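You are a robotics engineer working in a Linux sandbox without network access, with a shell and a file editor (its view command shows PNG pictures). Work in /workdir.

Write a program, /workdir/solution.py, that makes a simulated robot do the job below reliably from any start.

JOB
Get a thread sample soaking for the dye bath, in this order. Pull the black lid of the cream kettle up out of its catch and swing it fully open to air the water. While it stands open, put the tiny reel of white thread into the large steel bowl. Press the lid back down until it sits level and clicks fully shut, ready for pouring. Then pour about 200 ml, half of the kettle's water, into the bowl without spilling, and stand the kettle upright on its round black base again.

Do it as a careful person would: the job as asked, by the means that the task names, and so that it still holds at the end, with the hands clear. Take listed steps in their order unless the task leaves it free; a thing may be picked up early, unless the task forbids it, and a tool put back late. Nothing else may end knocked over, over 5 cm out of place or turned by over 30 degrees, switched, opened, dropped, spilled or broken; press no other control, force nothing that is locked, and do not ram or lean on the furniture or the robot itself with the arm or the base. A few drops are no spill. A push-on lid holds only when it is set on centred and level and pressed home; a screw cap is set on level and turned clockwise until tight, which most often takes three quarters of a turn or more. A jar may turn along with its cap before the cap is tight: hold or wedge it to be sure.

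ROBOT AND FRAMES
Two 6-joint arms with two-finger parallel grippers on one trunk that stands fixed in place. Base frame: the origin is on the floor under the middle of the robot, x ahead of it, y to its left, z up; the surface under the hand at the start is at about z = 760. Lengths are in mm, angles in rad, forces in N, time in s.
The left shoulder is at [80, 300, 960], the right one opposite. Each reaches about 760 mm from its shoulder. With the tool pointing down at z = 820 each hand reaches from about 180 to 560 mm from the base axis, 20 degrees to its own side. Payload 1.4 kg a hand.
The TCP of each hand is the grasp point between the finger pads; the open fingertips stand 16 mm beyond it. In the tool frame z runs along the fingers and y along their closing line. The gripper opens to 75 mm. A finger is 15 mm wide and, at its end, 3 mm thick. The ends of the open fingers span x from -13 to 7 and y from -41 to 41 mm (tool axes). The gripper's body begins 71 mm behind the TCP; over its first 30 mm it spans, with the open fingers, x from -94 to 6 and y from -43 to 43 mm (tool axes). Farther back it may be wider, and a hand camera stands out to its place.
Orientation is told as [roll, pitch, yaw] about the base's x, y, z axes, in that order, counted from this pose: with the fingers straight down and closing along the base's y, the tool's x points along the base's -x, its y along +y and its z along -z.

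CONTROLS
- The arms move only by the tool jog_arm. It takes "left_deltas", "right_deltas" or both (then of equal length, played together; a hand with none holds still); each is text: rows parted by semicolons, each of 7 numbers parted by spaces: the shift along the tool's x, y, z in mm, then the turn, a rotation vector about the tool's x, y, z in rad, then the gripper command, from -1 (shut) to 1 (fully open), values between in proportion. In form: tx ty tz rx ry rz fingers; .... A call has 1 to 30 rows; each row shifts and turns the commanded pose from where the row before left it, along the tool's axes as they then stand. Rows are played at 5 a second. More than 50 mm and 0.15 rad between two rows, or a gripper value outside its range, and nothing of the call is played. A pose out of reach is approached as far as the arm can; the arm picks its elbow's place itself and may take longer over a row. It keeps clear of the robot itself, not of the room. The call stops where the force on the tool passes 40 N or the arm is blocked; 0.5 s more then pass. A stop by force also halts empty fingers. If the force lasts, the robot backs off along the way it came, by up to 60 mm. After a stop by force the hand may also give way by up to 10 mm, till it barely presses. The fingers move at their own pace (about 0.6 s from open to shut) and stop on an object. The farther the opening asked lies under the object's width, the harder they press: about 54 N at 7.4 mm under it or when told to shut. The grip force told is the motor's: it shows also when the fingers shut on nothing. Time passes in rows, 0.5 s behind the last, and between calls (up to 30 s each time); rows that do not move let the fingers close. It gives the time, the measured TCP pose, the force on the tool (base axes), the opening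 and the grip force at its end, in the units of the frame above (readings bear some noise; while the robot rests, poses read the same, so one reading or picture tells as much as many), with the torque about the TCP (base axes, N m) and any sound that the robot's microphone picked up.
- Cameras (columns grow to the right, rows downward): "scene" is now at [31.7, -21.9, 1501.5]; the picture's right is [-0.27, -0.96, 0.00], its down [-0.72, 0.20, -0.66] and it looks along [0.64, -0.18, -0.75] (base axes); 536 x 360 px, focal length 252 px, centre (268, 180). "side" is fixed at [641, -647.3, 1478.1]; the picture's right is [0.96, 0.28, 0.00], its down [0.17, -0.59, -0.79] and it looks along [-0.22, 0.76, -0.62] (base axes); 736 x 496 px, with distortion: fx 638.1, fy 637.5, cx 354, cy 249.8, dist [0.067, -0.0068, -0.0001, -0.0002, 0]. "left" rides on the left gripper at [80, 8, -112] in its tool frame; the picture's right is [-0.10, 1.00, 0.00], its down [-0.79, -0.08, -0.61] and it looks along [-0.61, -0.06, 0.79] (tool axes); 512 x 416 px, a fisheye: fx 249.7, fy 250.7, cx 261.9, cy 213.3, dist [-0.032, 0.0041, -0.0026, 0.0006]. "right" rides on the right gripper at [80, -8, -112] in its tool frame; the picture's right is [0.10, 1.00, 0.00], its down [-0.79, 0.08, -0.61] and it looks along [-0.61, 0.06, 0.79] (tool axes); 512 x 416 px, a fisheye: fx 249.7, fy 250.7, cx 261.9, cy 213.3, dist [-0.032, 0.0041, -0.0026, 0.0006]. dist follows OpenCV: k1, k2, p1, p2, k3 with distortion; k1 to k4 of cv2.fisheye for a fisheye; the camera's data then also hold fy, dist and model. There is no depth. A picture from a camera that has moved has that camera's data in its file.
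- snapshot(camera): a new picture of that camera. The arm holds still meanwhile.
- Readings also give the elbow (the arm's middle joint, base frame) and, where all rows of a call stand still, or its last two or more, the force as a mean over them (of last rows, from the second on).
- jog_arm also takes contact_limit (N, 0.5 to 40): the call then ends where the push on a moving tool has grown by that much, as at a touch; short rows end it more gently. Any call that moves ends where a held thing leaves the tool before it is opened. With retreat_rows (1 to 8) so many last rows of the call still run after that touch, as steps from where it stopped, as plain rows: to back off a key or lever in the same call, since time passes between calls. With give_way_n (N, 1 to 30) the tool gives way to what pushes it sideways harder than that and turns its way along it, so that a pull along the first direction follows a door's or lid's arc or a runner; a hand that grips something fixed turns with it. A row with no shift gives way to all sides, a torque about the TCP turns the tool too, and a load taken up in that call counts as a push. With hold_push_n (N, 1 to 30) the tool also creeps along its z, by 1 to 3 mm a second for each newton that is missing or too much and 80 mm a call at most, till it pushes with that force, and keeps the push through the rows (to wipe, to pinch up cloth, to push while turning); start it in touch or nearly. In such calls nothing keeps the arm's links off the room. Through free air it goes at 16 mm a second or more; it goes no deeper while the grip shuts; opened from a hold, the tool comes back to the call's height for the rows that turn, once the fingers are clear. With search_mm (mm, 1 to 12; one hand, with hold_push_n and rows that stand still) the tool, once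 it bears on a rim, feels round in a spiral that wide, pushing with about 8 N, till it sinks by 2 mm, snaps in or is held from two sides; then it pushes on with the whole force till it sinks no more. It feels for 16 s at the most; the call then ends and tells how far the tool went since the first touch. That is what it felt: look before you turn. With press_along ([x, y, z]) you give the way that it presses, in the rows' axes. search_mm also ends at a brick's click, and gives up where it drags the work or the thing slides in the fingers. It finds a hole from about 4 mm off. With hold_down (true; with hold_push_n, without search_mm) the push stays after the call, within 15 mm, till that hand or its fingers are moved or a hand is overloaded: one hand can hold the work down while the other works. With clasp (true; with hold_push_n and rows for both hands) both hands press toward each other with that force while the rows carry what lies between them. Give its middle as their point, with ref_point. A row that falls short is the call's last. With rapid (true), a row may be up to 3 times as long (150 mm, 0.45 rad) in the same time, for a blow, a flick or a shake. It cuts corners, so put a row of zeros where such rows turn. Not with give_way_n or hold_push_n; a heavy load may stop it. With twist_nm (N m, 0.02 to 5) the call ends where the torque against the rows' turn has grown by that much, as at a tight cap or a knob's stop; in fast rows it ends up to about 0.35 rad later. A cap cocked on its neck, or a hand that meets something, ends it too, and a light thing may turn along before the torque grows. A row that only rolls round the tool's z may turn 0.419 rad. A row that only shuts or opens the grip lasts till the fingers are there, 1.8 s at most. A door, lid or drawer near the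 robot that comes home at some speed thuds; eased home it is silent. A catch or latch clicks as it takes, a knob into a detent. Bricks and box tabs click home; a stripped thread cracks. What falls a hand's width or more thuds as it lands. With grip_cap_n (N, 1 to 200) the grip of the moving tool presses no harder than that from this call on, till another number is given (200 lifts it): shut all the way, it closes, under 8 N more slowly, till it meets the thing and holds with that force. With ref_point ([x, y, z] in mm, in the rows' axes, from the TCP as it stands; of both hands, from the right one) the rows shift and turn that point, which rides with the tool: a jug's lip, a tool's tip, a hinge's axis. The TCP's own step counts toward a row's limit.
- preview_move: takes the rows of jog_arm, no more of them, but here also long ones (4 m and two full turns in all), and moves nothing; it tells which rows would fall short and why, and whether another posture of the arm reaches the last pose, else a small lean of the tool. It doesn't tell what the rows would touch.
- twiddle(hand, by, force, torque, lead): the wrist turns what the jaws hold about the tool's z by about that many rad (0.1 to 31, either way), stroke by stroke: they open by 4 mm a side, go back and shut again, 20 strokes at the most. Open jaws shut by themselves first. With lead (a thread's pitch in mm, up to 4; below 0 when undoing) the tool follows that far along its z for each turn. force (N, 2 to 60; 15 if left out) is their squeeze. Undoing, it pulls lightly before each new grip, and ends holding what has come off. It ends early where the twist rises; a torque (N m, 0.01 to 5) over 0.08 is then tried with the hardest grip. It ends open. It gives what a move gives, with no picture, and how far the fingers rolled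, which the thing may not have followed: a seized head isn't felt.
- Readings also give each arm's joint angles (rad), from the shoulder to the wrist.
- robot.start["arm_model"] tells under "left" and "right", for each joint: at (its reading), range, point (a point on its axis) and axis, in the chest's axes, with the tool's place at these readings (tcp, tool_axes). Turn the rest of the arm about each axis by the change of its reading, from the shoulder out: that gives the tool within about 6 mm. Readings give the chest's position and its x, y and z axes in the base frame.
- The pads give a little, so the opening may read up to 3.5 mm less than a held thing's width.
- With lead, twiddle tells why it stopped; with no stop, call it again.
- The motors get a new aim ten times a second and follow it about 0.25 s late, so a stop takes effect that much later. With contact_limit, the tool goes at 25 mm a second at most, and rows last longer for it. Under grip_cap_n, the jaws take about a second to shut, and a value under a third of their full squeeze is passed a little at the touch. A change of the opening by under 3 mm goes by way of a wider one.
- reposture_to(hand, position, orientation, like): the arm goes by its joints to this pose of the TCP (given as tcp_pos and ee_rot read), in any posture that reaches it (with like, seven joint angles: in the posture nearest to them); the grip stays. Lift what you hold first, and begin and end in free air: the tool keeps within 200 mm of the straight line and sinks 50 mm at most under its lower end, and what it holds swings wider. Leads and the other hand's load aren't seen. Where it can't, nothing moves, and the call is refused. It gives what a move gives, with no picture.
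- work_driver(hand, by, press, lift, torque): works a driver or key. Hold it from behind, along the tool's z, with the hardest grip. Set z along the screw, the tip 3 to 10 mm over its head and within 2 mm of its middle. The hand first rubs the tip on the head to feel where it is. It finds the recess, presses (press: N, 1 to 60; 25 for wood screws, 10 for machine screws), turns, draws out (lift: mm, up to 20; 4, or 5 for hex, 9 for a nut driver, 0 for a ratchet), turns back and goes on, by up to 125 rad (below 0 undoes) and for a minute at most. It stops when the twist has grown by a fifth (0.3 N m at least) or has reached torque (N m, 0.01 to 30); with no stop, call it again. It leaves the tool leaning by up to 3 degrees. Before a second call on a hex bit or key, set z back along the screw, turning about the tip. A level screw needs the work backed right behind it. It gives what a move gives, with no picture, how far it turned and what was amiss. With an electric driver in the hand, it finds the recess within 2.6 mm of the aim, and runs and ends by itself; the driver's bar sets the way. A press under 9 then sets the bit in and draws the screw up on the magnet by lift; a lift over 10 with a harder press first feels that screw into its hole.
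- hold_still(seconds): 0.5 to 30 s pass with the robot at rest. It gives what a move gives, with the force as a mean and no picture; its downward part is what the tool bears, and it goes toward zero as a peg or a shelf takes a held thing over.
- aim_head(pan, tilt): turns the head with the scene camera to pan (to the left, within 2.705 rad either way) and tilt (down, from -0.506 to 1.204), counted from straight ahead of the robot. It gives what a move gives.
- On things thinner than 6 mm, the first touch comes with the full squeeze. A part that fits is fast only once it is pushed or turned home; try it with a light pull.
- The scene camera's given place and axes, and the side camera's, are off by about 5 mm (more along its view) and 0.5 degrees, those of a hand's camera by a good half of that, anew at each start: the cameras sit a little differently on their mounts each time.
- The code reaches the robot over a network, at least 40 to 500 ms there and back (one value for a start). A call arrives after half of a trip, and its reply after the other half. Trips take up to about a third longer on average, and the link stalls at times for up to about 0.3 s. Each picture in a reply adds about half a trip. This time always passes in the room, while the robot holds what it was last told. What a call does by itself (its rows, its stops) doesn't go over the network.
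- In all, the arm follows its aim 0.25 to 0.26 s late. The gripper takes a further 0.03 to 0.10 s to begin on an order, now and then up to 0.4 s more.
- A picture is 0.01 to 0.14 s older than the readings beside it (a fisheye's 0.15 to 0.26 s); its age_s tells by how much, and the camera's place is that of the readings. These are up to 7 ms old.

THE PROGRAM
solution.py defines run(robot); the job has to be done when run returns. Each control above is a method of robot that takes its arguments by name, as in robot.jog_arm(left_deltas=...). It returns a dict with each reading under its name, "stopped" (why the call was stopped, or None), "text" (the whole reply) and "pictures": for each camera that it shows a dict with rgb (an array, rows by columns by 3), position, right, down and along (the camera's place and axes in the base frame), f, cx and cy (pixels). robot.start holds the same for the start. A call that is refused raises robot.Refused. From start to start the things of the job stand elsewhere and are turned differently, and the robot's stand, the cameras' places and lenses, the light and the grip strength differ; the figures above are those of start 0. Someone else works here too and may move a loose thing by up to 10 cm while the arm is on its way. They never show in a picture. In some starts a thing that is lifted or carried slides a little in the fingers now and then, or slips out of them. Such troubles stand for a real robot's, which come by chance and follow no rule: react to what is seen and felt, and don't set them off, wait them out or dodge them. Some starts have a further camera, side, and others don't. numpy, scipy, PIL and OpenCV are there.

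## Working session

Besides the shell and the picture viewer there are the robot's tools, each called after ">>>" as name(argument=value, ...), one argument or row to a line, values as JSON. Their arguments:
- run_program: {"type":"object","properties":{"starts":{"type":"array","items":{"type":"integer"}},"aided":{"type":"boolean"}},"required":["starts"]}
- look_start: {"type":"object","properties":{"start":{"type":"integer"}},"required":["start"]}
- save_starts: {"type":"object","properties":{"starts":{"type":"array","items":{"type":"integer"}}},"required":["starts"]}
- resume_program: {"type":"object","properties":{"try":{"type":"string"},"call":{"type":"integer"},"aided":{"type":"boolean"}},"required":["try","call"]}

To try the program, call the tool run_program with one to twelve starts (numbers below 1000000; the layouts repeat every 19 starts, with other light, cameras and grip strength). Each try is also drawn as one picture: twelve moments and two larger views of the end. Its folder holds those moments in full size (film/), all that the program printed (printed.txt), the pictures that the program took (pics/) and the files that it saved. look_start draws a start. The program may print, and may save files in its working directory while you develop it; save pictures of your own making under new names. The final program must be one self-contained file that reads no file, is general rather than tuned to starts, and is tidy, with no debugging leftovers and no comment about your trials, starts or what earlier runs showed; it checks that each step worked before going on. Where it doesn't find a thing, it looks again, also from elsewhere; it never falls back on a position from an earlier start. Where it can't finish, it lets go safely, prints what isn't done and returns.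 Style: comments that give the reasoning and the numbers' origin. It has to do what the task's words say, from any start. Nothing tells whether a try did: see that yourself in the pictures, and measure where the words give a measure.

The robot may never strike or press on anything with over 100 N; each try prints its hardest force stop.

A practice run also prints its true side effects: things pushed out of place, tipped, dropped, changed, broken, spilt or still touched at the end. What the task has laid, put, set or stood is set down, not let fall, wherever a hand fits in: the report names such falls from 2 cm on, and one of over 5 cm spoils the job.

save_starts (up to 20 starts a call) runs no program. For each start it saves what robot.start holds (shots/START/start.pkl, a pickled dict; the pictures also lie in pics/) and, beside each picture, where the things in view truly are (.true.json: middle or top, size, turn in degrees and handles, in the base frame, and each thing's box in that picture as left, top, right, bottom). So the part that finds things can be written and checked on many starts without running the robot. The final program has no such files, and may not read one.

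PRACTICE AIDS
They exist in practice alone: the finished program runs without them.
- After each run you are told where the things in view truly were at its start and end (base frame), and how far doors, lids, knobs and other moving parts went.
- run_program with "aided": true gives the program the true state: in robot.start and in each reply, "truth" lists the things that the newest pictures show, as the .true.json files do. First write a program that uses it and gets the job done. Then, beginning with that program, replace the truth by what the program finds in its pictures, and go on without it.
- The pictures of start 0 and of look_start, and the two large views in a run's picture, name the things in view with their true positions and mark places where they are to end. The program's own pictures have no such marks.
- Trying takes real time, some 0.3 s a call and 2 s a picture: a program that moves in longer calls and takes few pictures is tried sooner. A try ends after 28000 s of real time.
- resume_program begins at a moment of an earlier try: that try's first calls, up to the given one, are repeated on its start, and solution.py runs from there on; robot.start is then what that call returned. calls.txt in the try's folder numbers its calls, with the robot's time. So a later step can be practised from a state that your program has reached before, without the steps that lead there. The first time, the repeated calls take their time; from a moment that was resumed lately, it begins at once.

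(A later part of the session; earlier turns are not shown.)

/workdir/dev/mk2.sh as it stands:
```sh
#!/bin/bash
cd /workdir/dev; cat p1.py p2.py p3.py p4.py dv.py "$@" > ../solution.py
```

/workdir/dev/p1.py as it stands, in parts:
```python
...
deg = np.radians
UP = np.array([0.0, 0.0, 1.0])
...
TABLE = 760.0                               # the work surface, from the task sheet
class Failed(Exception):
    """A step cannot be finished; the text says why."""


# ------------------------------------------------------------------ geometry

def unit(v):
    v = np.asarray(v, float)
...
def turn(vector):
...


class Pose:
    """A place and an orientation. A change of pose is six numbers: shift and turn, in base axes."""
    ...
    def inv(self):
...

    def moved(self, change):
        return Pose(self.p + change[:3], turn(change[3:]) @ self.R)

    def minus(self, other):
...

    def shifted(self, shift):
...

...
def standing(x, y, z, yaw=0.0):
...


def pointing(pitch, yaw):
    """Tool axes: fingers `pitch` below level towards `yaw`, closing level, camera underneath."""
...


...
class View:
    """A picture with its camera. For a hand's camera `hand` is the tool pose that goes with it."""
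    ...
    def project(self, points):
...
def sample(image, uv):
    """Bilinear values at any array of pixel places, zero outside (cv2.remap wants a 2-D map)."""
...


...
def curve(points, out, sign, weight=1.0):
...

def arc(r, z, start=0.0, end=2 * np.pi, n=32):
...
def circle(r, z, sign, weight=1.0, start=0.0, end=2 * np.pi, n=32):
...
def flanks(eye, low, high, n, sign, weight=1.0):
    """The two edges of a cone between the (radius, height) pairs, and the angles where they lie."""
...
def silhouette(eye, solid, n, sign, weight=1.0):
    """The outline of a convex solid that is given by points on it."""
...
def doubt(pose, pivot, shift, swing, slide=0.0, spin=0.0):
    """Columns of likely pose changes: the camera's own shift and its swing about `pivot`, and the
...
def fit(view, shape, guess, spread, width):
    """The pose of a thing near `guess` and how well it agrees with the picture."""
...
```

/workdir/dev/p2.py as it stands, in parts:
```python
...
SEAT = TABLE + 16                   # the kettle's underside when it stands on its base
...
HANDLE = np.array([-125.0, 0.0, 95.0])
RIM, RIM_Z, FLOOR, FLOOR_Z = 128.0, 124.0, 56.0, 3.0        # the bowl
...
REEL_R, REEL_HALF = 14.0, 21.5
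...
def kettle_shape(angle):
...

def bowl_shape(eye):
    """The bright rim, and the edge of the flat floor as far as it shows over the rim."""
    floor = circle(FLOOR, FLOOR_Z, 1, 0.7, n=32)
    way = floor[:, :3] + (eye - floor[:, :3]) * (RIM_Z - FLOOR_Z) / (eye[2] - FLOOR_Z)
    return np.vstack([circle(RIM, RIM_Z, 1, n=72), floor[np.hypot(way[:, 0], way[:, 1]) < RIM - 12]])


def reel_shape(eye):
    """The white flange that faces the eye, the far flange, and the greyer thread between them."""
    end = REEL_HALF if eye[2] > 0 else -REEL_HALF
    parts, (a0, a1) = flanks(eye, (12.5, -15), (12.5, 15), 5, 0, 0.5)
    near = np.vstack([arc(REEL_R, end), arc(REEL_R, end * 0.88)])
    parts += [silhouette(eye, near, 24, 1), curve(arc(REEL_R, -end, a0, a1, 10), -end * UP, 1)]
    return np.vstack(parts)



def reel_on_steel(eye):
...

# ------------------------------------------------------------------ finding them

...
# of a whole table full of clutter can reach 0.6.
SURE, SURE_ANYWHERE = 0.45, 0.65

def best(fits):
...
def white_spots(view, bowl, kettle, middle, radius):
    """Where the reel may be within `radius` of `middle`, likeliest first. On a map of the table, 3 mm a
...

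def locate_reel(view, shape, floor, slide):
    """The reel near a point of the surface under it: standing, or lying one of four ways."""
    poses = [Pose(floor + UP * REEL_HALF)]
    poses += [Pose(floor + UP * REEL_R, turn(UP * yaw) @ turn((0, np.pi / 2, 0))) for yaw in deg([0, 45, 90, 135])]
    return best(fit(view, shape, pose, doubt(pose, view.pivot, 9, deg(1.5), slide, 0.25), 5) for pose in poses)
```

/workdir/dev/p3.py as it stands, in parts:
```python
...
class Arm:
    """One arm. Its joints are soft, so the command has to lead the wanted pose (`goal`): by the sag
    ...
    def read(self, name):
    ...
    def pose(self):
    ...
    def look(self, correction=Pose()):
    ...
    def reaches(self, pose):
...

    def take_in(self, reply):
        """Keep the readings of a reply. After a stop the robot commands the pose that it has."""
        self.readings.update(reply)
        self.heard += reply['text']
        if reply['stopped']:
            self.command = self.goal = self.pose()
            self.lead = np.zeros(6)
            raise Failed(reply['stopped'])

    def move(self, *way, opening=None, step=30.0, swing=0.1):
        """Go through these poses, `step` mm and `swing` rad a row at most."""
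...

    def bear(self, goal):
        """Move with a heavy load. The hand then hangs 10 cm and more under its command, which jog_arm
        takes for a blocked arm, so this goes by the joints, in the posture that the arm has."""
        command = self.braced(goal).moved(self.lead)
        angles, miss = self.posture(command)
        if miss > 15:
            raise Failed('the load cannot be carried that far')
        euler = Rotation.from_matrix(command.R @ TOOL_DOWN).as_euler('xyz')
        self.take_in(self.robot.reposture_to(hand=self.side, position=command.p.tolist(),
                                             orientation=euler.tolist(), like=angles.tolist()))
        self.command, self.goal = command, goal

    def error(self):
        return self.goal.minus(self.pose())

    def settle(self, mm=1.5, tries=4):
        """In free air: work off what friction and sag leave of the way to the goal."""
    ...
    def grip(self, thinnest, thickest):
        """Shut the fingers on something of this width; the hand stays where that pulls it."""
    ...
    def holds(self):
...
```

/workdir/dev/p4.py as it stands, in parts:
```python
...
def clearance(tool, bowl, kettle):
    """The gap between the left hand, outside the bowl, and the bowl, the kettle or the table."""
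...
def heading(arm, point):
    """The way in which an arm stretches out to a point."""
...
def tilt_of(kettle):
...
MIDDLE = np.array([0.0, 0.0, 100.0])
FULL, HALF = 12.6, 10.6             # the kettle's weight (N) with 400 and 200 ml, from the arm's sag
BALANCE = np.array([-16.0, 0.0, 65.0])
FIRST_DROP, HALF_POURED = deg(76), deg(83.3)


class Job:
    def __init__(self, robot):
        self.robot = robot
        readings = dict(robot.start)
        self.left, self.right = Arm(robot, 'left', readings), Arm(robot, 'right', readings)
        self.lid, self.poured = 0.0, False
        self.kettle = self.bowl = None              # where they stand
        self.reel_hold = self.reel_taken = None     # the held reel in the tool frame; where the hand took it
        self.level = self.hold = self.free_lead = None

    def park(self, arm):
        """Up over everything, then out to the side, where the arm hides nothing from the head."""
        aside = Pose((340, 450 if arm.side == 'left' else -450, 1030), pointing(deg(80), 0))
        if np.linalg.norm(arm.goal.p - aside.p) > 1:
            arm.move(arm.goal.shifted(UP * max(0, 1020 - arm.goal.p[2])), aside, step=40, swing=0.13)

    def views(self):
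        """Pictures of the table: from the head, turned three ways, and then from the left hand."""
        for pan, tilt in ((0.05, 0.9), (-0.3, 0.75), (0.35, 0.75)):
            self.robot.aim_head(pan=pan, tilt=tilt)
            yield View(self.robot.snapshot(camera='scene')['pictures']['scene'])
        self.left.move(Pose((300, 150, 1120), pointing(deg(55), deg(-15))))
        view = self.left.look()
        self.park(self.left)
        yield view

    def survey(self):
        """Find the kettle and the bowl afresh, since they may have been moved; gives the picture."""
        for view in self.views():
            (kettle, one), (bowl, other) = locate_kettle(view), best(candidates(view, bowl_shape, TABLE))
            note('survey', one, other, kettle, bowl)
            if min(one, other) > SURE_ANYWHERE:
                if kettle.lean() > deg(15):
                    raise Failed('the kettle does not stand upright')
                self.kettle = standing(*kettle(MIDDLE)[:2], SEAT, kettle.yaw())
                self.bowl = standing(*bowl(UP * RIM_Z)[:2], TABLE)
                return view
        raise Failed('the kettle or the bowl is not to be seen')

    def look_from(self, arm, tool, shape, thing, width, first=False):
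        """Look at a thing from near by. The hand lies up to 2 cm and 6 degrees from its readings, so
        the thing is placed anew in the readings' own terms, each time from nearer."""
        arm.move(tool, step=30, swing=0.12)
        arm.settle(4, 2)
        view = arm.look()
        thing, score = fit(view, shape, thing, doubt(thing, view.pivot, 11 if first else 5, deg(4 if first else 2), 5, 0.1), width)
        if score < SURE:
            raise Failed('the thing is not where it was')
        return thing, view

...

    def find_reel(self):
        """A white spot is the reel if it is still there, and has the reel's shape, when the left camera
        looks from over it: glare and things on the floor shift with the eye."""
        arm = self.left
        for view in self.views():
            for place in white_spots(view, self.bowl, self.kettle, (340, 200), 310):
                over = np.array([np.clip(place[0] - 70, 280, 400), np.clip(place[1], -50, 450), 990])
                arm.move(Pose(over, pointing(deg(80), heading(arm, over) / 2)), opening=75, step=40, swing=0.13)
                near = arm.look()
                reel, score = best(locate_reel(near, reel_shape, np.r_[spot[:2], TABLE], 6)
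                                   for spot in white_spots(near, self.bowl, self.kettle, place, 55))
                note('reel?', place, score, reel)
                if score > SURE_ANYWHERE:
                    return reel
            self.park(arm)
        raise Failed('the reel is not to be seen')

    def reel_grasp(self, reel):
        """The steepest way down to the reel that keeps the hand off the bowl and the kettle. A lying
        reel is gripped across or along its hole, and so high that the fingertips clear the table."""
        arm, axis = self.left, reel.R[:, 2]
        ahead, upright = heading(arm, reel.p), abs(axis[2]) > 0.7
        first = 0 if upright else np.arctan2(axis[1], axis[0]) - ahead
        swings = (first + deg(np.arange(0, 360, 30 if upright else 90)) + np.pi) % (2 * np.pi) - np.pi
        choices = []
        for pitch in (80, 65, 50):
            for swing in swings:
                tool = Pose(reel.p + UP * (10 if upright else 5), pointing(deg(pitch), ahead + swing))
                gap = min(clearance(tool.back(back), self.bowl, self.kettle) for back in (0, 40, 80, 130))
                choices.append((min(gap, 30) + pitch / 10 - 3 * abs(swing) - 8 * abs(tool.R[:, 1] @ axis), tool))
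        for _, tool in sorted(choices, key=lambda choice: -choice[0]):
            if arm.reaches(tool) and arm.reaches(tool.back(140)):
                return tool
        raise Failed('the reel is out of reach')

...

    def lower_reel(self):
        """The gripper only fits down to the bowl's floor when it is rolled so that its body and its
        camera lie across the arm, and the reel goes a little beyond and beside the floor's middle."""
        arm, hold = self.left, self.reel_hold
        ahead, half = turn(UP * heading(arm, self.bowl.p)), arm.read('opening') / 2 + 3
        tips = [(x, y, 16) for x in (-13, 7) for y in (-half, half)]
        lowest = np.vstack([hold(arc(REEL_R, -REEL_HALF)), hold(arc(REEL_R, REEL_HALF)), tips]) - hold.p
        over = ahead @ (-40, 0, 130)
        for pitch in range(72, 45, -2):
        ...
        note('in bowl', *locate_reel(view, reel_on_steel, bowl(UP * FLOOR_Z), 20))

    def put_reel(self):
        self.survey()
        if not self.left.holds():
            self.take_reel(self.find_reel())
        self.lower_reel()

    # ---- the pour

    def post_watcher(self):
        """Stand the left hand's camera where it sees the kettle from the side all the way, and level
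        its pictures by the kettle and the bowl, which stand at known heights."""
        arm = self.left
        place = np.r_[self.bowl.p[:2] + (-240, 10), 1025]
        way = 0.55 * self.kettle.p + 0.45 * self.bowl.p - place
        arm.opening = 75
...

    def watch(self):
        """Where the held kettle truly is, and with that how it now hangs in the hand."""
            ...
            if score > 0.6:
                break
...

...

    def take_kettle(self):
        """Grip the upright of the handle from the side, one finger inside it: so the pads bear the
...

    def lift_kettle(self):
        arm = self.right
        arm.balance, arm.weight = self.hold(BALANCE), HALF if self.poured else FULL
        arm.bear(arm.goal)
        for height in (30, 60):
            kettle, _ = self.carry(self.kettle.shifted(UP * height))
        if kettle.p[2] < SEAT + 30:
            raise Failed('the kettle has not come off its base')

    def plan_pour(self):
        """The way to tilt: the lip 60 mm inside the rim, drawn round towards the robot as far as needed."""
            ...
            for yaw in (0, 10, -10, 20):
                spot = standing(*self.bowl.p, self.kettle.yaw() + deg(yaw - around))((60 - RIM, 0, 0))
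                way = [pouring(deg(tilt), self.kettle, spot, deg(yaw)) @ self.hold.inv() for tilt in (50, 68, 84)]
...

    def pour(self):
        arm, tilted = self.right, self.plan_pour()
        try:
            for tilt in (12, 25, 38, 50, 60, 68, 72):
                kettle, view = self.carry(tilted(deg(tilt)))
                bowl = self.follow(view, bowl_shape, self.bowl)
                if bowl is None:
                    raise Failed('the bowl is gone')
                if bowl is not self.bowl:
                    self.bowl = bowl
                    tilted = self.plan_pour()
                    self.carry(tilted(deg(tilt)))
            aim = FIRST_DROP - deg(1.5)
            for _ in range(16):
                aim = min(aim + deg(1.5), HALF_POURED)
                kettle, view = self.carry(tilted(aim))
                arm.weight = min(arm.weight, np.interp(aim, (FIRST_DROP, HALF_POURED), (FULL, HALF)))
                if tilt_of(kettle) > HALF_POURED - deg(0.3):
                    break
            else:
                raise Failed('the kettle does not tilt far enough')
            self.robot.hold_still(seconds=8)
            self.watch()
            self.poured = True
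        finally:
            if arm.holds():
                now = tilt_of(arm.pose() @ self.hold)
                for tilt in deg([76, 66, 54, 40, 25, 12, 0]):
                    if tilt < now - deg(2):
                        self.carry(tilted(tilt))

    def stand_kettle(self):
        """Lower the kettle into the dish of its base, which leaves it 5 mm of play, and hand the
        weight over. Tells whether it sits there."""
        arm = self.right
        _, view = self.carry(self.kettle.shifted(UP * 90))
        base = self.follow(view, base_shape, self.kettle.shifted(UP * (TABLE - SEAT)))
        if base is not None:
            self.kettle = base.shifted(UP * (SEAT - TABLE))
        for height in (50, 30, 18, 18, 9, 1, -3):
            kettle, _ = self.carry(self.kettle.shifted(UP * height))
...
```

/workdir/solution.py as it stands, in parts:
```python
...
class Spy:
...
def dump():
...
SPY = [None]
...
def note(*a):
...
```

```bash
cd /workdir/dev; cp p2.py p2_v1.py; cp p3.py p3_v1.py; cp p4.py p4_v1.py; python - <<'E'
def sub(s,a,b):
    assert s.count(a)==1,(s.count(a),a); return s.replace(a,b)
def between(s,a,b,new):
    i=s.index(a); j=s.index(b,i) if b else len(s); return s[:i]+new+s[j:]
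s=open('p1.py').read()
if 'FellShort' not in s:
    s=sub(s,'''the text says why."""
''','''the text says why."""


class FellShort(Failed):
    """A straight move ended at the limit of a joint."""
''')
open('p1.py','w').write(s)

s=open('p2.py').read()
s=between(s,'def bowl_shape','# ------------------------------------------------------------------ finding','''def bowl_shape(eye):
    """The rim, and the bright edge of the flat floor as far as it shows over the rim."""
    floor = circle(FLOOR + 2.5, FLOOR_Z + 1, 1, 0.7, n=32)
    way = floor[:, :3] + (eye - floor[:, :3]) * (RIM_Z - FLOOR_Z) / (eye[2] - FLOOR_Z)
    return np.vstack([circle(RIM, RIM_Z, 0, n=72), floor[np.hypot(way[:, 0], way[:, 1]) < RIM - 12]])


def reel_shape(eye):
    """The white flange that faces the eye, the far flange, and the greyer thread between them."""
    end = REEL_HALF if eye[2] > 0 else -REEL_HALF
    parts, (a0, a1) = flanks(eye, (12.5, -15), (12.5, 15), 5, 0, 0.5)
    near = np.vstack([arc(REEL_R, end), arc(REEL_R, end * 0.88)])
    parts += [silhouette(eye, near, 24, 1), curve(arc(REEL_R, -end, a0, a1, 10), -end * UP, 1)]
    return np.vstack(parts)


''')
s=sub(s,'SURE, SURE_ANYWHERE = 0.45, 0.65','SURE, SURE_ANYWHERE = 0.45, 0.72')
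s=between(s,'def locate_reel',None,'''def locate_reel(view, place):
    """The reel near a place on the table: standing, or lying one of four ways."""
    poses = [standing(*place[:2], TABLE + REEL_HALF)]
    poses += [standing(*place[:2], TABLE + REEL_R, yaw) @ Pose(R=turn((0, np.pi / 2, 0))) for yaw in deg([0, 45, 90, 135])]
    return best(fit(view, reel_shape, pose, doubt(pose, view.pivot, 9, deg(1.5), 6, 0.25), 5) for pose in poses)


def floor_taken(view, bowl):
    """Whether something lies in the bowl. Its bare floor is smooth, with no streak more than 9 grey
    levels darker than what is round it; the reel's outline and shadow are 17 and more."""
    steps = np.arange(-80, 81.0)
    places = np.stack(np.meshgrid(steps, steps, [FLOOR_Z]), -1)[:, :, 0]
    uv = view.project(bowl(places))
    grey = sample(view.rgb.mean(2), uv)
    streaks = cv2.GaussianBlur(grey, (0, 0), 4) - cv2.GaussianBlur(grey, (0, 0), 1.5)
    inside = (np.hypot(places[..., 0], places[..., 1]) < FLOOR - 9) * sample(view.free, uv)
    note('floor', np.percentile(streaks * inside, 99.5))
    return np.percentile(streaks * inside, 99.5) > 12
''')
open('p2.py','w').write(s)

s=open('p3.py').read()
s=between(s,'    def take_in','    def move','''    def take_in(self, reply):
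        """Keep the readings of a reply. After a call that ended early the robot commands the pose that it has."""
        self.readings.update(reply)
        self.heard += reply['text']
        if reply['stopped'] or 'out of reach' in reply['text']:
            self.command = self.goal = self.pose()
            self.lead = np.zeros(6)
            raise Failed(reply['stopped']) if reply['stopped'] else FellShort('a pose is out of reach')

''')
s=between(s,'    def bear','        command = self.braced','''    def travel(self, goal):
        """Go by the joints, in the posture that the arm has. This is the way to carry the kettle: under
        it the hand hangs 10 cm and more below its command, which jog_arm takes for a blocked arm."""
''')
s=sub(s,"the load cannot be carried that far","a pose is out of reach")
s=sub(s,'    def error(self):','''    def fly(self, *way, opening=None):
        """Through free air: straight as far as the joints allow, and by the joints from there."""
        try:
            self.move(*way, opening=opening, step=35, swing=0.12)
        except FellShort:
            note('short', self)
            self.travel(way[-1])

    def error(self):''')
open('p3.py','w').write(s)

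s=open('p4.py').read()
s=s.replace('.bear(','.travel(')
s=sub(s,'deg(76), deg(83.3)','deg(76), deg(83.1)')
s=between(s,'class Job','    def survey','''class Job:
    def __init__(self, robot):
        self.robot = robot
        readings = dict(robot.start)
        self.left, self.right = Arm(robot, 'left', readings), Arm(robot, 'right', readings)
        self.kettle = self.bowl = None              # where they stand
        self.lid = 0.0                              # how far it is open
        self.sides = itertools.cycle(deg([0, -35, 35]))     # from where to look for the reel next
        self.reel_hold = self.reel_taken = None     # the held reel in the tool frame; where the hand took it
        self.level = None                           # the correction of the watching camera
        self.hold = self.free_lead = None           # the kettle in the tool frame; the arm's lead without it
        self.tilted = None                          # the kettle's pose for each tilt
        self.steepest, self.poured = 0.0, False

    def park(self, arm):
        """Up over everything, then out to the side, where the arm hides nothing from the head."""
        aside = Pose((340, 450 if arm.side == 'left' else -450, 1030), pointing(deg(80), 0))
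        if np.linalg.norm(arm.goal.p - aside.p) > 1:
            arm.fly(arm.goal.shifted(UP * max(0, 1020 - arm.goal.p[2])), aside)

    def views(self):
        """Pictures of the table: from the head, turned three ways, and then from the left hand."""
        for pan, tilt in ((0.05, 0.9), (-0.3, 0.75), (0.35, 0.75)):
            self.robot.aim_head(pan=pan, tilt=tilt)
            yield View(self.robot.snapshot(camera='scene')['pictures']['scene'])
        self.left.fly(Pose((320, 150, 1080), pointing(deg(65), deg(-20))))
        view = self.left.look()
        self.park(self.left)
        yield view

''')
s=sub(s,'''        arm.move(tool, step=30, swing=0.12)
''','''        arm.fly(tool)
''')
s=between(s,'    def find_reel','    def reel_grasp','''    def find_reel(self):
        """A white spot is the reel if it is still there, and has the reel's shape, when the left camera
        looks from near by: glare and things on the floor shift with the eye. Seen steeply the glare is
        as white as the reel, so the camera looks at a slant, and each time from another side."""
        arm = self.left
        for view in self.views():
            for place in white_spots(view, self.bowl, self.kettle, (340, 200), 310):
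                way = heading(arm, place) + next(self.sides)
                posts = [Pose(place, pointing(deg(55), way)).back(back) for back in (170, 230, 290)]
                posts = [post for post in posts if post.p[0] < 430 and clearance(post, self.bowl, self.kettle) > 20]
                for post in [post for post in posts if arm.reaches(post)][:1]:
                    self.hop(arm, post, 75)
                    near = arm.look()
                    reel, score = best(locate_reel(near, spot) for spot in white_spots(near, self.bowl, self.kettle, place, 55))
                    note('reel?', place, score, reel)
                    if score > SURE_ANYWHERE:
                        return reel, way
            self.park(arm)
        raise Failed('the reel is not to be seen')

''')
s=sub(s,'    def views(self):','''    def hop(self, arm, tool, opening):
        """From one pose near the table to another, over the bowl's rim."""
        arm.fly(*[pose.shifted(UP * max(0, 960 - pose.p[2])) for pose in (arm.goal, tool)], tool, opening=opening)

    def views(self):''')
s=between(s,'    def reel_grasp','    def lower_reel','''    def reel_grasp(self, reel, ahead):
        """A way down to the reel, near the way `ahead`, that keeps the hand off the bowl and the kettle.
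        A lying reel is gripped across or along its hole, and so high that the fingertips clear the table."""
        arm, axis = self.left, reel.R[:, 2]
        upright = abs(axis[2]) > 0.7
        first = 0 if upright else np.arctan2(axis[1], axis[0]) - ahead
        swings = (first + deg(np.arange(0, 360, 30 if upright else 90)) + np.pi) % (2 * np.pi) - np.pi
        choices = []
        for pitch in (80, 65, 50):
            for swing in swings:
                tool = Pose(reel.p + UP * (10 if upright else 5), pointing(deg(pitch), ahead + swing))
                gap = min(clearance(tool.back(back), self.bowl, self.kettle) for back in (0, 40, 80, 130))
                choices.append((min(gap, 25) - abs(pitch - 65) / 10 - 3 * abs(swing) - 8 * abs(tool.R[:, 1] @ axis), tool))
        for _, tool in sorted(choices, key=lambda choice: -choice[0]):
            if arm.reaches(tool) and arm.reaches(tool.back(140)):
                return tool
        raise Failed('the reel is out of reach')

    def take_reel(self, reel, ahead):
        arm, tool = self.left, self.reel_grasp(reel, ahead)
        offset = tool.p - reel.p
        self.hop(arm, tool.back(140), 50 + 22 * abs(tool.R[:, 1] @ reel.R[:, 2]))
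        for back in (140, 55):
            reel, _ = self.look_from(arm, Pose(reel.p + offset, tool.R).back(back), reel_shape, reel, 5)
        arm.move(Pose(reel.p + offset, tool.R), step=12)
        arm.settle()
        arm.grip(20, 46)                            # 25 mm over the thread, 43 mm long
        self.reel_hold, self.reel_taken = arm.goal.inv() @ reel, arm.goal
        arm.move(arm.goal.back(80), step=15)

    def into_bowl(self):
        """The tool's pose, from the bowl, that sets the held reel on the floor, and the way up from it.
        The gripper only fits that deep when it is rolled so that its body and its camera lie across the
        arm, and the reel goes a little beyond and beside the floor's middle."""
        arm, hold = self.left, self.reel_hold
        ahead = turn(UP * heading(arm, self.bowl.p))
        tips = [(x, y, 16) for x in (-13, 7) for y in (-25, 25)]
        lowest = np.vstack([hold(arc(REEL_R, -REEL_HALF)), hold(arc(REEL_R, REEL_HALF)), tips]) - hold.p
        over = ahead @ (-40, 0, 130)
        for pitch in range(72, 45, -2):
            R = ahead @ pointing(deg(pitch), 0) @ turn(UP * deg(100))
            spot = ahead @ (np.interp(pitch, (60, 72), (40, 28)), 27, FLOOR_Z + 1 - (lowest @ R[2]).min()) - R @ hold.p
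            if all(arm.reaches(Pose(self.bowl.p + spot + over * part, R)) for part in (0, 1.5)):
                note('place pitch', pitch)
                return Pose(spot, R), over
        raise Failed('the bowl is out of reach')

''')
s=between(s,'    def lower_reel','    # ---- the pour','''    def reel_in_bowl(self):
        arm, (down, over) = self.left, self.into_bowl()
        post = down.shifted(self.bowl.p + over * 1.3)
        self.hop(arm, post, 50)
        bowl, view = self.look_from(arm, post, bowl_shape, self.bowl, 9, True)
        return floor_taken(view, bowl)

    def lower_reel(self):
        arm, bowl, (down, over) = self.left, self.bowl, self.into_bowl()
        self.hop(arm, down.shifted(bowl.p + over * 1.5), 0)
        for part in (1.5, 1.0):
            bowl, _ = self.look_from(arm, down.shifted(bowl.p + over * part), bowl_shape, bowl, 9, part > 1)
        down = down.shifted(bowl.p)
        arm.move(down.shifted(over * 0.1), step=15)
        arm.settle(2, 2)
        arm.move(down, step=6)
        note('down', arm)
        if not arm.holds() or np.linalg.norm(arm.error()[:3]) > 15:
            raise Failed('the reel has not come down on the floor of the bowl')
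        arm.move(opening=arm.read('opening') + 18)
        arm.move(down.shifted(over), step=15)

    def put_reel(self):
        self.survey()
        if not self.left.holds():
            if self.reel_hold and self.reel_in_bowl():      # it has left the fingers: where to?
                return
            self.park(self.left)
            self.take_reel(*self.find_reel())
        self.lower_reel()
        if not self.reel_in_bowl():
            raise Failed('the reel is not to be seen in the bowl')

''')
s=between(s,'    def watch(self)','    def take_kettle','''    def watch(self, sure=True):
        """Where the held kettle truly is, and with that how it now hangs in the hand. On the way back
        (not `sure`) a bad picture must not stop it: the arm's readings then stand in."""
        view, guess = self.left.look(self.level), self.right.pose() @ self.hold
        spread = np.c_[doubt(guess, guess(HANDLE), 4, deg(2.5)), doubt(guess, guess(MIDDLE), 2, deg(1))]
        for wide in (1, 4):                         # it may have slid in the fingers
            kettle, score = fit(view, kettle_shape(0), guess, spread * wide, 9)
            if score > 0.6:
                break
        note('watch', score, kettle, np.degrees(tilt_of(kettle)), self.right)
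        if score < SURE:
            if sure:
                raise Failed('the kettle is not to be seen in the hand')
            return guess, view
        self.hold = self.right.pose().inv() @ kettle
        self.steepest = max(self.steepest, tilt_of(kettle))
        return kettle, view

    def carry(self, kettle, sure=True):
        arm = self.right
        arm.weight = np.interp(self.steepest, (FIRST_DROP, HALF_POURED), (FULL, HALF))
        arm.lead += 0.7 * arm.error()
        arm.travel(kettle @ self.hold.inv())
        return self.watch(sure)

    def follow(self, view, shape, thing):
        """A thing on the table in the watcher's picture: about where it was, or else moved, or None."""
        for slide, enough in ((4, 0.55), (50, SURE_ANYWHERE)):
            found, score = fit(view, shape, thing, doubt(thing, view.pivot, 1, 0.003, slide), 7)
            if score > enough:
                return Pose(np.r_[found.p[:2], thing.p[2]], thing.R)
        note('not followed', score)
        return None

''')
s=between(s,'    def lift_kettle','    def plan_pour','''    def lift_kettle(self):
        arm = self.right
        arm.balance = self.hold(BALANCE)
        for height in (0, 30, 60):
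            kettle, _ = self.carry(self.kettle.shifted(UP * height))
        if kettle.p[2] < SEAT + 30:
            raise Failed('the kettle has not come off its base')

''')
s=between(s,'    def pour(self)',None,'''    def pour(self):
        """How much runs out depends on the tilt alone, so the tilt is crept up to, by the camera."""
        for tilt in np.r_[deg([12, 25, 38, 50, 60, 68, 72]), np.arange(FIRST_DROP - deg(1.5), HALF_POURED, deg(1.5)), [HALF_POURED] * 8]:
            kettle, view = self.carry(self.tilted(tilt))
            bowl = self.follow(view, bowl_shape, self.bowl)
            if bowl is None:
                raise Failed('the bowl is gone')
            if np.linalg.norm(bowl.p - self.bowl.p) > 10:
                note('MOVED', self.bowl, bowl)
                self.bowl, self.tilted = bowl, self.plan_pour(bowl)
                self.carry(self.tilted(tilt))
            if self.steepest > HALF_POURED - deg(0.3):
                self.robot.hold_still(seconds=8)    # till the stream has thinned out to drops
                self.watch()
                self.poured = True
                return
        raise Failed('the kettle does not tilt far enough')

    def seated(self, kettle):
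        """In the dish of its base the kettle has 5 mm of play; on the dish's rim it leans by 4 degrees."""
        off = kettle.minus(self.kettle)
        note('off', off[:3], np.degrees(off[3:]))
        return np.linalg.norm(off[:2]) < 7 and abs(off[2]) < 3.5 and np.linalg.norm(off[3:5]) < deg(2.2)

    def stand_kettle(self):
        """Right the kettle the way it came, lower it into the middle of its base and hand the weight over."""
        arm = self.right
        for tilt in deg([76, 66, 54, 40, 25, 12]):
            if tilt < tilt_of(arm.pose() @ self.hold) - deg(2):
                self.carry(self.tilted(tilt), False)
        for height in (60, 90):                     # from under the lifted kettle the base shows
            _, view = self.carry(self.kettle.shifted(UP * height), False)
        base = self.follow(view, base_shape, self.kettle.shifted(UP * (TABLE - SEAT)))
        if base is not None:
            self.kettle = base.shifted(UP * (SEAT - TABLE))
        for height in (50, 30, 18, 18, 9, 1, -3):
            if self.carry(self.kettle.shifted(UP * height), False)[0].p[2] < SEAT + 2:
                break
        arm.weight, arm.lead = 0.0, self.free_lead.copy()
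        arm.travel(arm.pose())

    def pour_water(self):
        self.survey()
        self.post_watcher()
        self.take_kettle()
        self.tilted = self.plan_pour(self.bowl)
        for _ in range(4):
            self.lift_kettle()
            if not self.poured:
                self.pour()
            self.stand_kettle()
            if self.seated(self.watch()[0]):
                break
        self.withdraw(self.right)
        view = self.left.look(self.level)
        kettle, score = fit(view, kettle_shape(0), self.kettle, doubt(self.kettle, self.kettle.p, 4, deg(2), 4, 0.1), 9)
        if score < SURE or not self.seated(kettle):
            raise Failed('the kettle does not sit on its base')

    # ---- all of it

    def withdraw(self, arm):
        """Let go, unless it is the reel, draw back along the fingers and park."""
        if arm.opening == 0 and not (arm is self.left and arm.holds()):
            arm.move(arm.pose(), opening=50)
        if arm.goal.p[2] < 1020 or arm.goal.p[0] > 420:
            arm.move(next((arm.goal.back(mm) for mm in (110, 60) if arm.reaches(arm.goal.back(mm))), arm.goal), step=15)
        self.park(arm)

    def clear_hands(self):
        """After a step, done or not: the kettle down and both hands out of the way."""
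        if self.right.weight and self.right.holds():
            self.stand_kettle()
        self.right.weight = 0.0
        self.withdraw(self.right)
        self.withdraw(self.left)

    def give_back_reel(self):
        """A reel that cannot be put into the bowl is set down where it was taken."""
        if self.left.holds():
            self.hop(self.left, self.reel_taken.back(80), 0)
            self.left.move(self.reel_taken, step=10)
            self.left.move(opening=self.left.read('opening') + 18)

    def works(self, name, step):
        try:
            step()
        except (Failed, self.robot.Refused) as trouble:
            print(f'{name}: {trouble}')
            note('TROUBLE', name, trouble)
            return False
        return True

    def attempt(self, name, step):
        """A step is begun afresh, with a new look at everything, until it has worked."""
        for _ in range(6):
            done = self.works(name, step)
            if not any(self.works('clear the hands', self.clear_hands) for _ in range(3)):
                return False
            if done:
                return True
        return False

    def begin(self):
        """The hands start low over the table, in front of the things: back and up first."""
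        for arm in (self.right, self.left):
            arm.fly(arm.goal.shifted((-40, 0, 130)))
            self.park(arm)

    def run(self):
        self.works('raise the hands', self.begin)
        steps = [('open the lid', self.open_lid), ('put the reel into the bowl', self.put_reel),
                 ('shut the lid', self.shut_lid), ('pour and stand the kettle back', self.pour_water)]
        while steps and self.attempt(*steps[0]):
            steps.pop(0)
        if steps:
            self.attempt('set the reel down', self.give_back_reel)
        print('not done: ' + ', '.join(name for name, _ in steps) if steps else 'done')
''')
s=sub(s,'def plan_pour(self):','def plan_pour(self, bowl):')
s=sub(s,'spot = standing(*self.bowl.p, self','spot = standing(*bowl.p, self')
open('p4.py','w').write(s)
s=open('p1.py').read()
if 'itertools' not in s: open('p1.py','w').write('import itertools\n\n'+s)
E
cat > go.py <<'E'

def run(robot):
    SPY[0] = robot = Spy(robot)
    try:
        job = Job(robot)
        job.run()
        if job.poured and WATER:
            job.reel_in_bowl(); job.park(job.left)
    finally:
        dump()
WATER = True
E
./mk2.sh go.py; python -m pyflakes ../solution.py 2>/dev/null | head; python -c "import ast;ast.parse(open('../solution.py').read())"
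```

```text
(no output)
```

>>> run_program(
  starts=[3,4,6,7,8,9],
  aided=true,
)

```text
start 3: the program ran to its end; ended at 407 s after 154 calls; force stops 0; side effects: none; picture: runs/022_start3/film.png
truly, at the start (base frame, mm): kettle lid middle [611.0, -143.0, 975.0], turned to -0.0 degrees (shut 0.0, open 82.0); thread spool middle [394.0, 193.0, 781.0], turned 99.0 degrees; dye bowl middle [654.0, 111.0, 822.0], turned -171.0 degrees; kettle middle [610.0, -171.0, 874.0], turned -90.0 degrees; kettle switch middle [513.0, -195.0, 798.0], turned to 0.0 degrees (shut 0.0, open 14.0); kettle plug middle [590.0, -380.0, 781.0], turned -90.0 degrees; kettle base cord middle [619.0, -268.0, 769.0]; kettle base middle [610.0, -140.0, 771.0], turned -90.0 degrees; ball winder core middle [790.0, -180.0, 807.0], turned -90.0 degrees; taut yarn hank middle [726.0, 600.0, 813.0], turned -90.0 degrees
truly, at the end (base frame, mm): kettle lid middle [610.0, -193.0, 1032.0], turned to 82.0 degrees (shut 0.0, open 82.0); thread spool middle [391.0, 194.0, 781.0], turned 99.0 degrees; dye bowl middle [654.0, 111.0, 822.0], turned -171.0 degrees; kettle middle [610.0, -171.0, 874.0], turned -89.0 degrees; kettle plug middle [590.0, -380.0, 781.0], turned -90.0 degrees; kettle switch middle [513.0, -197.0, 798.0], turned to 0.0 degrees (shut 0.0, open 14.0); kettle base cord middle [619.0, -268.0, 769.0]
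truly, parts that move: kettle lid turns from 0 (shut) to 82 (open) degrees: -0 at the start, -0 to 82 on the way, 82 at the end; kettle switch turns from 0 (shut) to 14 (open) degrees: 0 at the start, 0 to 0 on the way, 0 at the end; ball winder crank turns from 0 (shut) to 360 (open) degrees: 0 at the start, 0 to 0 on the way, 0 at the end
open the lid: the kettle or the bowl is not to be seen
open the lid: the kettle or the bowl is not to be seen
open the lid: the kettle or the bowl is not to be seen
open the lid: the kettle or the bowl is not to be seen
open the lid: the kettle or the bowl is not to be seen
put the reel into the bowl: a pose is out of reach
put the reel into the bowl: the kettle or the bowl is not to be seen
put the reel into the bowl: the kettle or the bowl is not to be seen
put the reel into the bowl: the kettle or the bowl is not to be seen
put the reel into the bowl: the kettle or the bowl is not to be seen
put the reel into the bowl: the kettle or the bowl is not to be seen
not done: put the reel into the bowl, shut the lid, pour and stand the kettle back

start 4: the program ran to its end; ended at 289 s after 175 calls; force stops 0; side effects: none; picture: runs/022_start4/film.png
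truly, at the start (base frame, mm): kettle lid middle [561.0, -93.0, 975.0], turned to -0.0 degrees (shut 0.0, open 82.0); thread spool middle [416.0, 174.0, 781.0], turned 157.0 degrees; dye bowl middle [593.0, 196.0, 822.0], turned 94.0 degrees; kettle middle [560.0, -121.0, 874.0], turned -90.0 degrees; kettle base top [560.0, -90.0, 777.0], turned 0.0 degrees; kettle plug middle [540.0, -330.0, 781.0], turned -90.0 degrees; kettle switch middle [463.0, -145.0, 798.0], turned to 0.0 degrees (shut 0.0, open 14.0); kettle base cord middle [569.0, -218.0, 769.0]; kettle base middle [560.0, -90.0, 771.0], turned -90.0 degrees; ball winder crank middle [660.0, -570.0, 823.0], turned to 0.0 degrees (shut 0.0, open 360.0); ball winder core middle [740.0, -130.0, 807.0], turned -90.0 degrees; ball winder core middle [800.0, -210.0, 807.0], turned -90.0 degrees
truly, at the end (base frame, mm): kettle lid middle [561.0, -94.0, 975.0], turned to -0.0 degrees (shut 0.0, open 82.0); thread spool middle [632.0, 196.0, 778.0], turned -33.0 degrees; dye bowl middle [593.0, 196.0, 822.0], turned 93.0 degrees; kettle middle [560.0, -122.0, 874.0], turned -90.0 degrees; kettle base top [560.0, -90.0, 777.0], turned 0.0 degrees; kettle plug middle [540.0, -330.0, 781.0], turned -90.0 degrees; ball winder crank middle [660.0, -570.0, 823.0], turned to 0.0 degrees (shut 0.0, open 360.0); kettle switch middle [464.0, -147.0, 798.0], turned to 0.0 degrees (shut 0.0, open 14.0); kettle base cord middle [569.0, -218.0, 769.0]; taut yarn hank middle [676.0, 650.0, 813.0], turned -90.0 degrees
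truly, parts that move: kettle lid turns from 0 (shut) to 82 (open) degrees: -0 at the start, -0 to 82 on the way, -0 at the end; kettle switch turns from 0 (shut) to 14 (open) degrees: 0 at the start, 0 to 0 on the way, 0 at the end; ball winder crank turns from 0 (shut) to 360 (open) degrees: 0 at the start, 0 to 0 on the way, 0 at the end; ball winder chuck turns from 0 (shut) to 360 (open) degrees: 0 at the start, 0 to 0 on the way, 0 at the end
done

start 6: the program ran to its end; ended at 272 s after 133 calls; force stops 0; side effects: none; picture: runs/022_start6/film.png
truly, at the start (base frame, mm): kettle lid middle [561.0, -193.0, 975.0], turned to -0.0 degrees (shut 0.0, open 82.0); thread spool middle [413.0, 156.0, 781.0], turned 133.0 degrees; dye bowl middle [603.0, 82.0, 822.0], turned 83.0 degrees; kettle middle [560.0, -221.0, 874.0], turned -90.0 degrees; kettle switch middle [463.0, -245.0, 798.0], turned to 0.0 degrees (shut 0.0, open 14.0); kettle base cord middle [569.0, -318.0, 769.0]; kettle plug middle [540.0, -430.0, 781.0], turned -90.0 degrees; kettle base middle [560.0, -190.0, 771.0], turned -90.0 degrees; ball winder core middle [740.0, -230.0, 807.0], turned -90.0 degrees; taut yarn hank middle [676.0, 550.0, 813.0], turned -90.0 degrees; ball winder core middle [800.0, -310.0, 807.0], turned -90.0 degrees
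truly, at the end (base frame, mm): kettle lid middle [571.0, -247.0, 1032.0], turned to 82.0 degrees (shut 0.0, open 82.0); thread spool middle [422.0, 158.0, 781.0], turned 130.0 degrees; dye bowl middle [603.0, 82.0, 822.0], turned 83.0 degrees; kettle middle [567.0, -225.0, 874.0], turned -80.0 degrees; kettle plug middle [540.0, -430.0, 781.0], turned -90.0 degrees; kettle switch middle [476.0, -265.0, 798.0], turned to 0.0 degrees (shut 0.0, open 14.0); kettle base cord middle [569.0, -318.0, 769.0]; taut yarn hank middle [676.0, 550.0, 813.0], turned -90.0 degrees; kettle base middle [560.0, -190.0, 771.0], turned -90.0 degrees; ball winder crank middle [660.0, -670.0, 823.0], turned to 0.0 degrees (shut 0.0, open 360.0)
truly, parts that move: kettle lid turns from 0 (shut) to 82 (open) degrees: -0 at the start, -0 to 82 on the way, 82 at the end; kettle switch turns from 0 (shut) to 14 (open) degrees: 0 at the start, 0 to 0 on the way, 0 at the end; ball winder crank turns from 0 (shut) to 360 (open) degrees: 0 at the start, 0 to 0 on the way, 0 at the end
open the lid: a pose is out of reach
open the lid: a pose is out of reach
put the reel into the bowl: a pose is out of reach
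put the reel into the bowl: the thing is not where it was
put the reel into the bowl: the thing is not where it was
put the reel into the bowl: the thing is not where it was
put the reel into the bowl: the thing is not where it was
put the reel into the bowl: the thing is not where it was
not done: put the reel into the bowl, shut the lid, pour and stand the kettle back

start 7: the program ran to its end; ended at 175 s after 78 calls; force stops 0; side effects: none; picture: runs/022_start7/film.png
truly, at the start (base frame, mm): kettle lid middle [611.0, -143.0, 975.0], turned to -0.0 degrees (shut 0.0, open 82.0); thread spool middle [454.0, 37.0, 781.0], turned -80.0 degrees; dye bowl middle [637.0, 129.0, 822.0], turned 172.0 degrees; kettle middle [610.0, -171.0, 874.0], turned -90.0 degrees; kettle switch middle [513.0, -195.0, 798.0], turned to 0.0 degrees (shut 0.0, open 14.0); kettle plug middle [590.0, -380.0, 781.0], turned -90.0 degrees; kettle base cord middle [619.0, -268.0, 769.0]; kettle base middle [610.0, -140.0, 771.0], turned -90.0 degrees; ball winder core middle [790.0, -180.0, 807.0], turned -90.0 degrees; ball winder crank middle [710.0, -620.0, 823.0], turned to 0.0 degrees (shut 0.0, open 360.0)
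truly, at the end (base frame, mm): kettle lid middle [611.0, -194.0, 1032.0], turned to 82.0 degrees (shut 0.0, open 82.0); thread spool middle [395.0, -12.0, 781.0], turned -77.0 degrees; dye bowl middle [637.0, 129.0, 822.0], turned 172.0 degrees; kettle middle [610.0, -172.0, 874.0], turned -89.0 degrees; kettle plug middle [590.0, -380.0, 781.0], turned -90.0 degrees; kettle switch middle [514.0, -198.0, 798.0], turned to 0.0 degrees (shut 0.0, open 14.0); kettle base cord middle [619.0, -268.0, 769.0]
truly, parts that move: kettle lid turns from 0 (shut) to 82 (open) degrees: -0 at the start, -0 to 82 on the way, 82 at the end; kettle switch turns from 0 (shut) to 14 (open) degrees: 0 at the start, 0 to 0 on the way, 0 at the end; ball winder crank turns from 0 (shut) to 360 (open) degrees: 0 at the start, 0 to 0 on the way, 0 at the end
put the reel into the bowl: the thing is not where it was
put the reel into the bowl: the bowl is out of reach
put the reel into the bowl: the bowl is out of reach
put the reel into the bowl: the bowl is out of reach
put the reel into the bowl: the bowl is out of reach
put the reel into the bowl: the bowl is out of reach
not done: put the reel into the bowl, shut the lid, pour and stand the kettle back

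start 8: the program ran to its end; ended at 196 s after 118 calls; force stops 0; side effects: none; picture: runs/022_start8/film.png
truly, at the start (base frame, mm): kettle lid middle [611.0, -143.0, 975.0], turned to -0.0 degrees (shut 0.0, open 82.0); thread spool middle [418.0, 323.0, 781.0], turned -120.0 degrees; dye bowl middle [630.0, 120.0, 822.0], turned -90.0 degrees; kettle middle [610.0, -171.0, 874.0], turned -90.0 degrees; kettle switch middle [513.0, -195.0, 798.0], turned to 0.0 degrees (shut 0.0, open 14.0); kettle plug middle [590.0, -380.0, 781.0], turned -90.0 degrees; kettle base cord middle [619.0, -268.0, 769.0]; kettle base middle [610.0, -140.0, 771.0], turned -90.0 degrees; ball winder core middle [790.0, -180.0, 807.0], turned -90.0 degrees; ball winder crank middle [710.0, -620.0, 823.0], turned to 0.0 degrees (shut 0.0, open 360.0); taut yarn hank middle [726.0, 600.0, 813.0], turned -90.0 degrees
truly, at the end (base frame, mm): kettle lid middle [610.0, -194.0, 1032.0], turned to 82.0 degrees (shut 0.0, open 82.0); thread spool middle [414.0, 324.0, 781.0], turned -120.0 degrees; dye bowl middle [630.0, 120.0, 822.0], turned -90.0 degrees; kettle middle [609.0, -173.0, 874.0], turned -91.0 degrees; kettle plug middle [590.0, -380.0, 781.0], turned -90.0 degrees; kettle switch middle [513.0, -195.0, 798.0], turned to 0.0 degrees (shut 0.0, open 14.0); kettle base cord middle [619.0, -268.0, 769.0]
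truly, parts that move: kettle lid turns from 0 (shut) to 82 (open) degrees: -0 at the start, -0 to 82 on the way, 82 at the end; kettle switch turns from 0 (shut) to 14 (open) degrees: 0 at the start, 0 to 0 on the way, 0 at the end; ball winder crank turns from 0 (shut) to 360 (open) degrees: 0 at the start, 0 to 0 on the way, 0 at the end
put the reel into the bowl: a pose is out of reach
put the reel into the bowl: a pose is out of reach
put the reel into the bowl: a pose is out of reach
clear the hands: it found no way there; nothing moved
put the reel into the bowl: a pose is out of reach
clear the hands: it found no way there; nothing moved
put the reel into the bowl: a pose is out of reach
put the reel into the bowl: a pose is out of reach
clear the hands: it found no way there; nothing moved
not done: put the reel into the bowl, shut the lid, pour and stand the kettle back

start 9: the program ran to its end; ended at 464 s after 348 calls; force stops 0; side effects: none; picture: runs/022_start9/film.png
truly, at the start (base frame, mm): kettle lid middle [561.0, -143.0, 975.0], turned to -0.0 degrees (shut 0.0, open 82.0); thread spool middle [412.0, 257.0, 781.0], turned 84.0 degrees; dye bowl middle [580.0, 120.0, 822.0], turned -90.0 degrees; kettle middle [560.0, -171.0, 874.0], turned -90.0 degrees; kettle switch middle [463.0, -195.0, 798.0], turned to 0.0 degrees (shut 0.0, open 14.0); kettle plug middle [540.0, -380.0, 781.0], turned -90.0 degrees; kettle base cord middle [569.0, -268.0, 769.0]; kettle base middle [560.0, -140.0, 771.0], turned -90.0 degrees; ball winder core middle [740.0, -180.0, 807.0], turned -90.0 degrees; ball winder core middle [800.0, -260.0, 807.0], turned -90.0 degrees; ball winder crank middle [660.0, -620.0, 823.0],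 turned to 0.0 degrees (shut 0.0, open 360.0); taut yarn hank middle [676.0, 600.0, 813.0], turned -90.0 degrees
truly, at the end (base frame, mm): kettle lid middle [566.0, -142.0, 975.0], turned to -0.0 degrees (shut 0.0, open 82.0); thread spool middle [606.0, 130.0, 778.0], turned -45.0 degrees; dye bowl middle [580.0, 120.0, 822.0], turned -90.0 degrees; kettle middle [568.0, -169.0, 874.0], turned -85.0 degrees; kettle plug middle [540.0, -380.0, 781.0], turned -90.0 degrees; kettle switch middle [474.0, -202.0, 798.0], turned to 0.0 degrees (shut 0.0, open 14.0); kettle base cord middle [569.0, -268.0, 769.0]; ball winder crank middle [660.0, -620.0, 823.0], turned to 0.0 degrees (shut 0.0, open 360.0); taut yarn hank middle [676.0, 600.0, 813.0], turned -90.0 degrees
truly, parts that move: kettle lid turns from 0 (shut) to 82 (open) degrees: -0 at the start, -0 to 82 on the way, -0 at the end; kettle switch turns from 0 (shut) to 14 (open) degrees: 0 at the start, 0 to 0 on the way, 0 at the end; ball winder crank turns from 0 (shut) to 360 (open) degrees: 0 at the start, 0 to 0 on the way, 0 at the end; ball winder chuck turns from 0 (shut) to 360 (open) degrees: 0 at the start, 0 to 0 on the way, 0 at the end; counter zero key slides from 0 (shut) to 2 (open) mm: -0 at the start, -0 to -0 on the way, -0 at the end
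pour and stand the kettle back: the bowl is gone
pour and stand the kettle back: the kettle does not sit on its base
pour and stand the kettle back: the kettle does not sit on its base
pour and stand the kettle back: the kettle does not sit on its base
done
```

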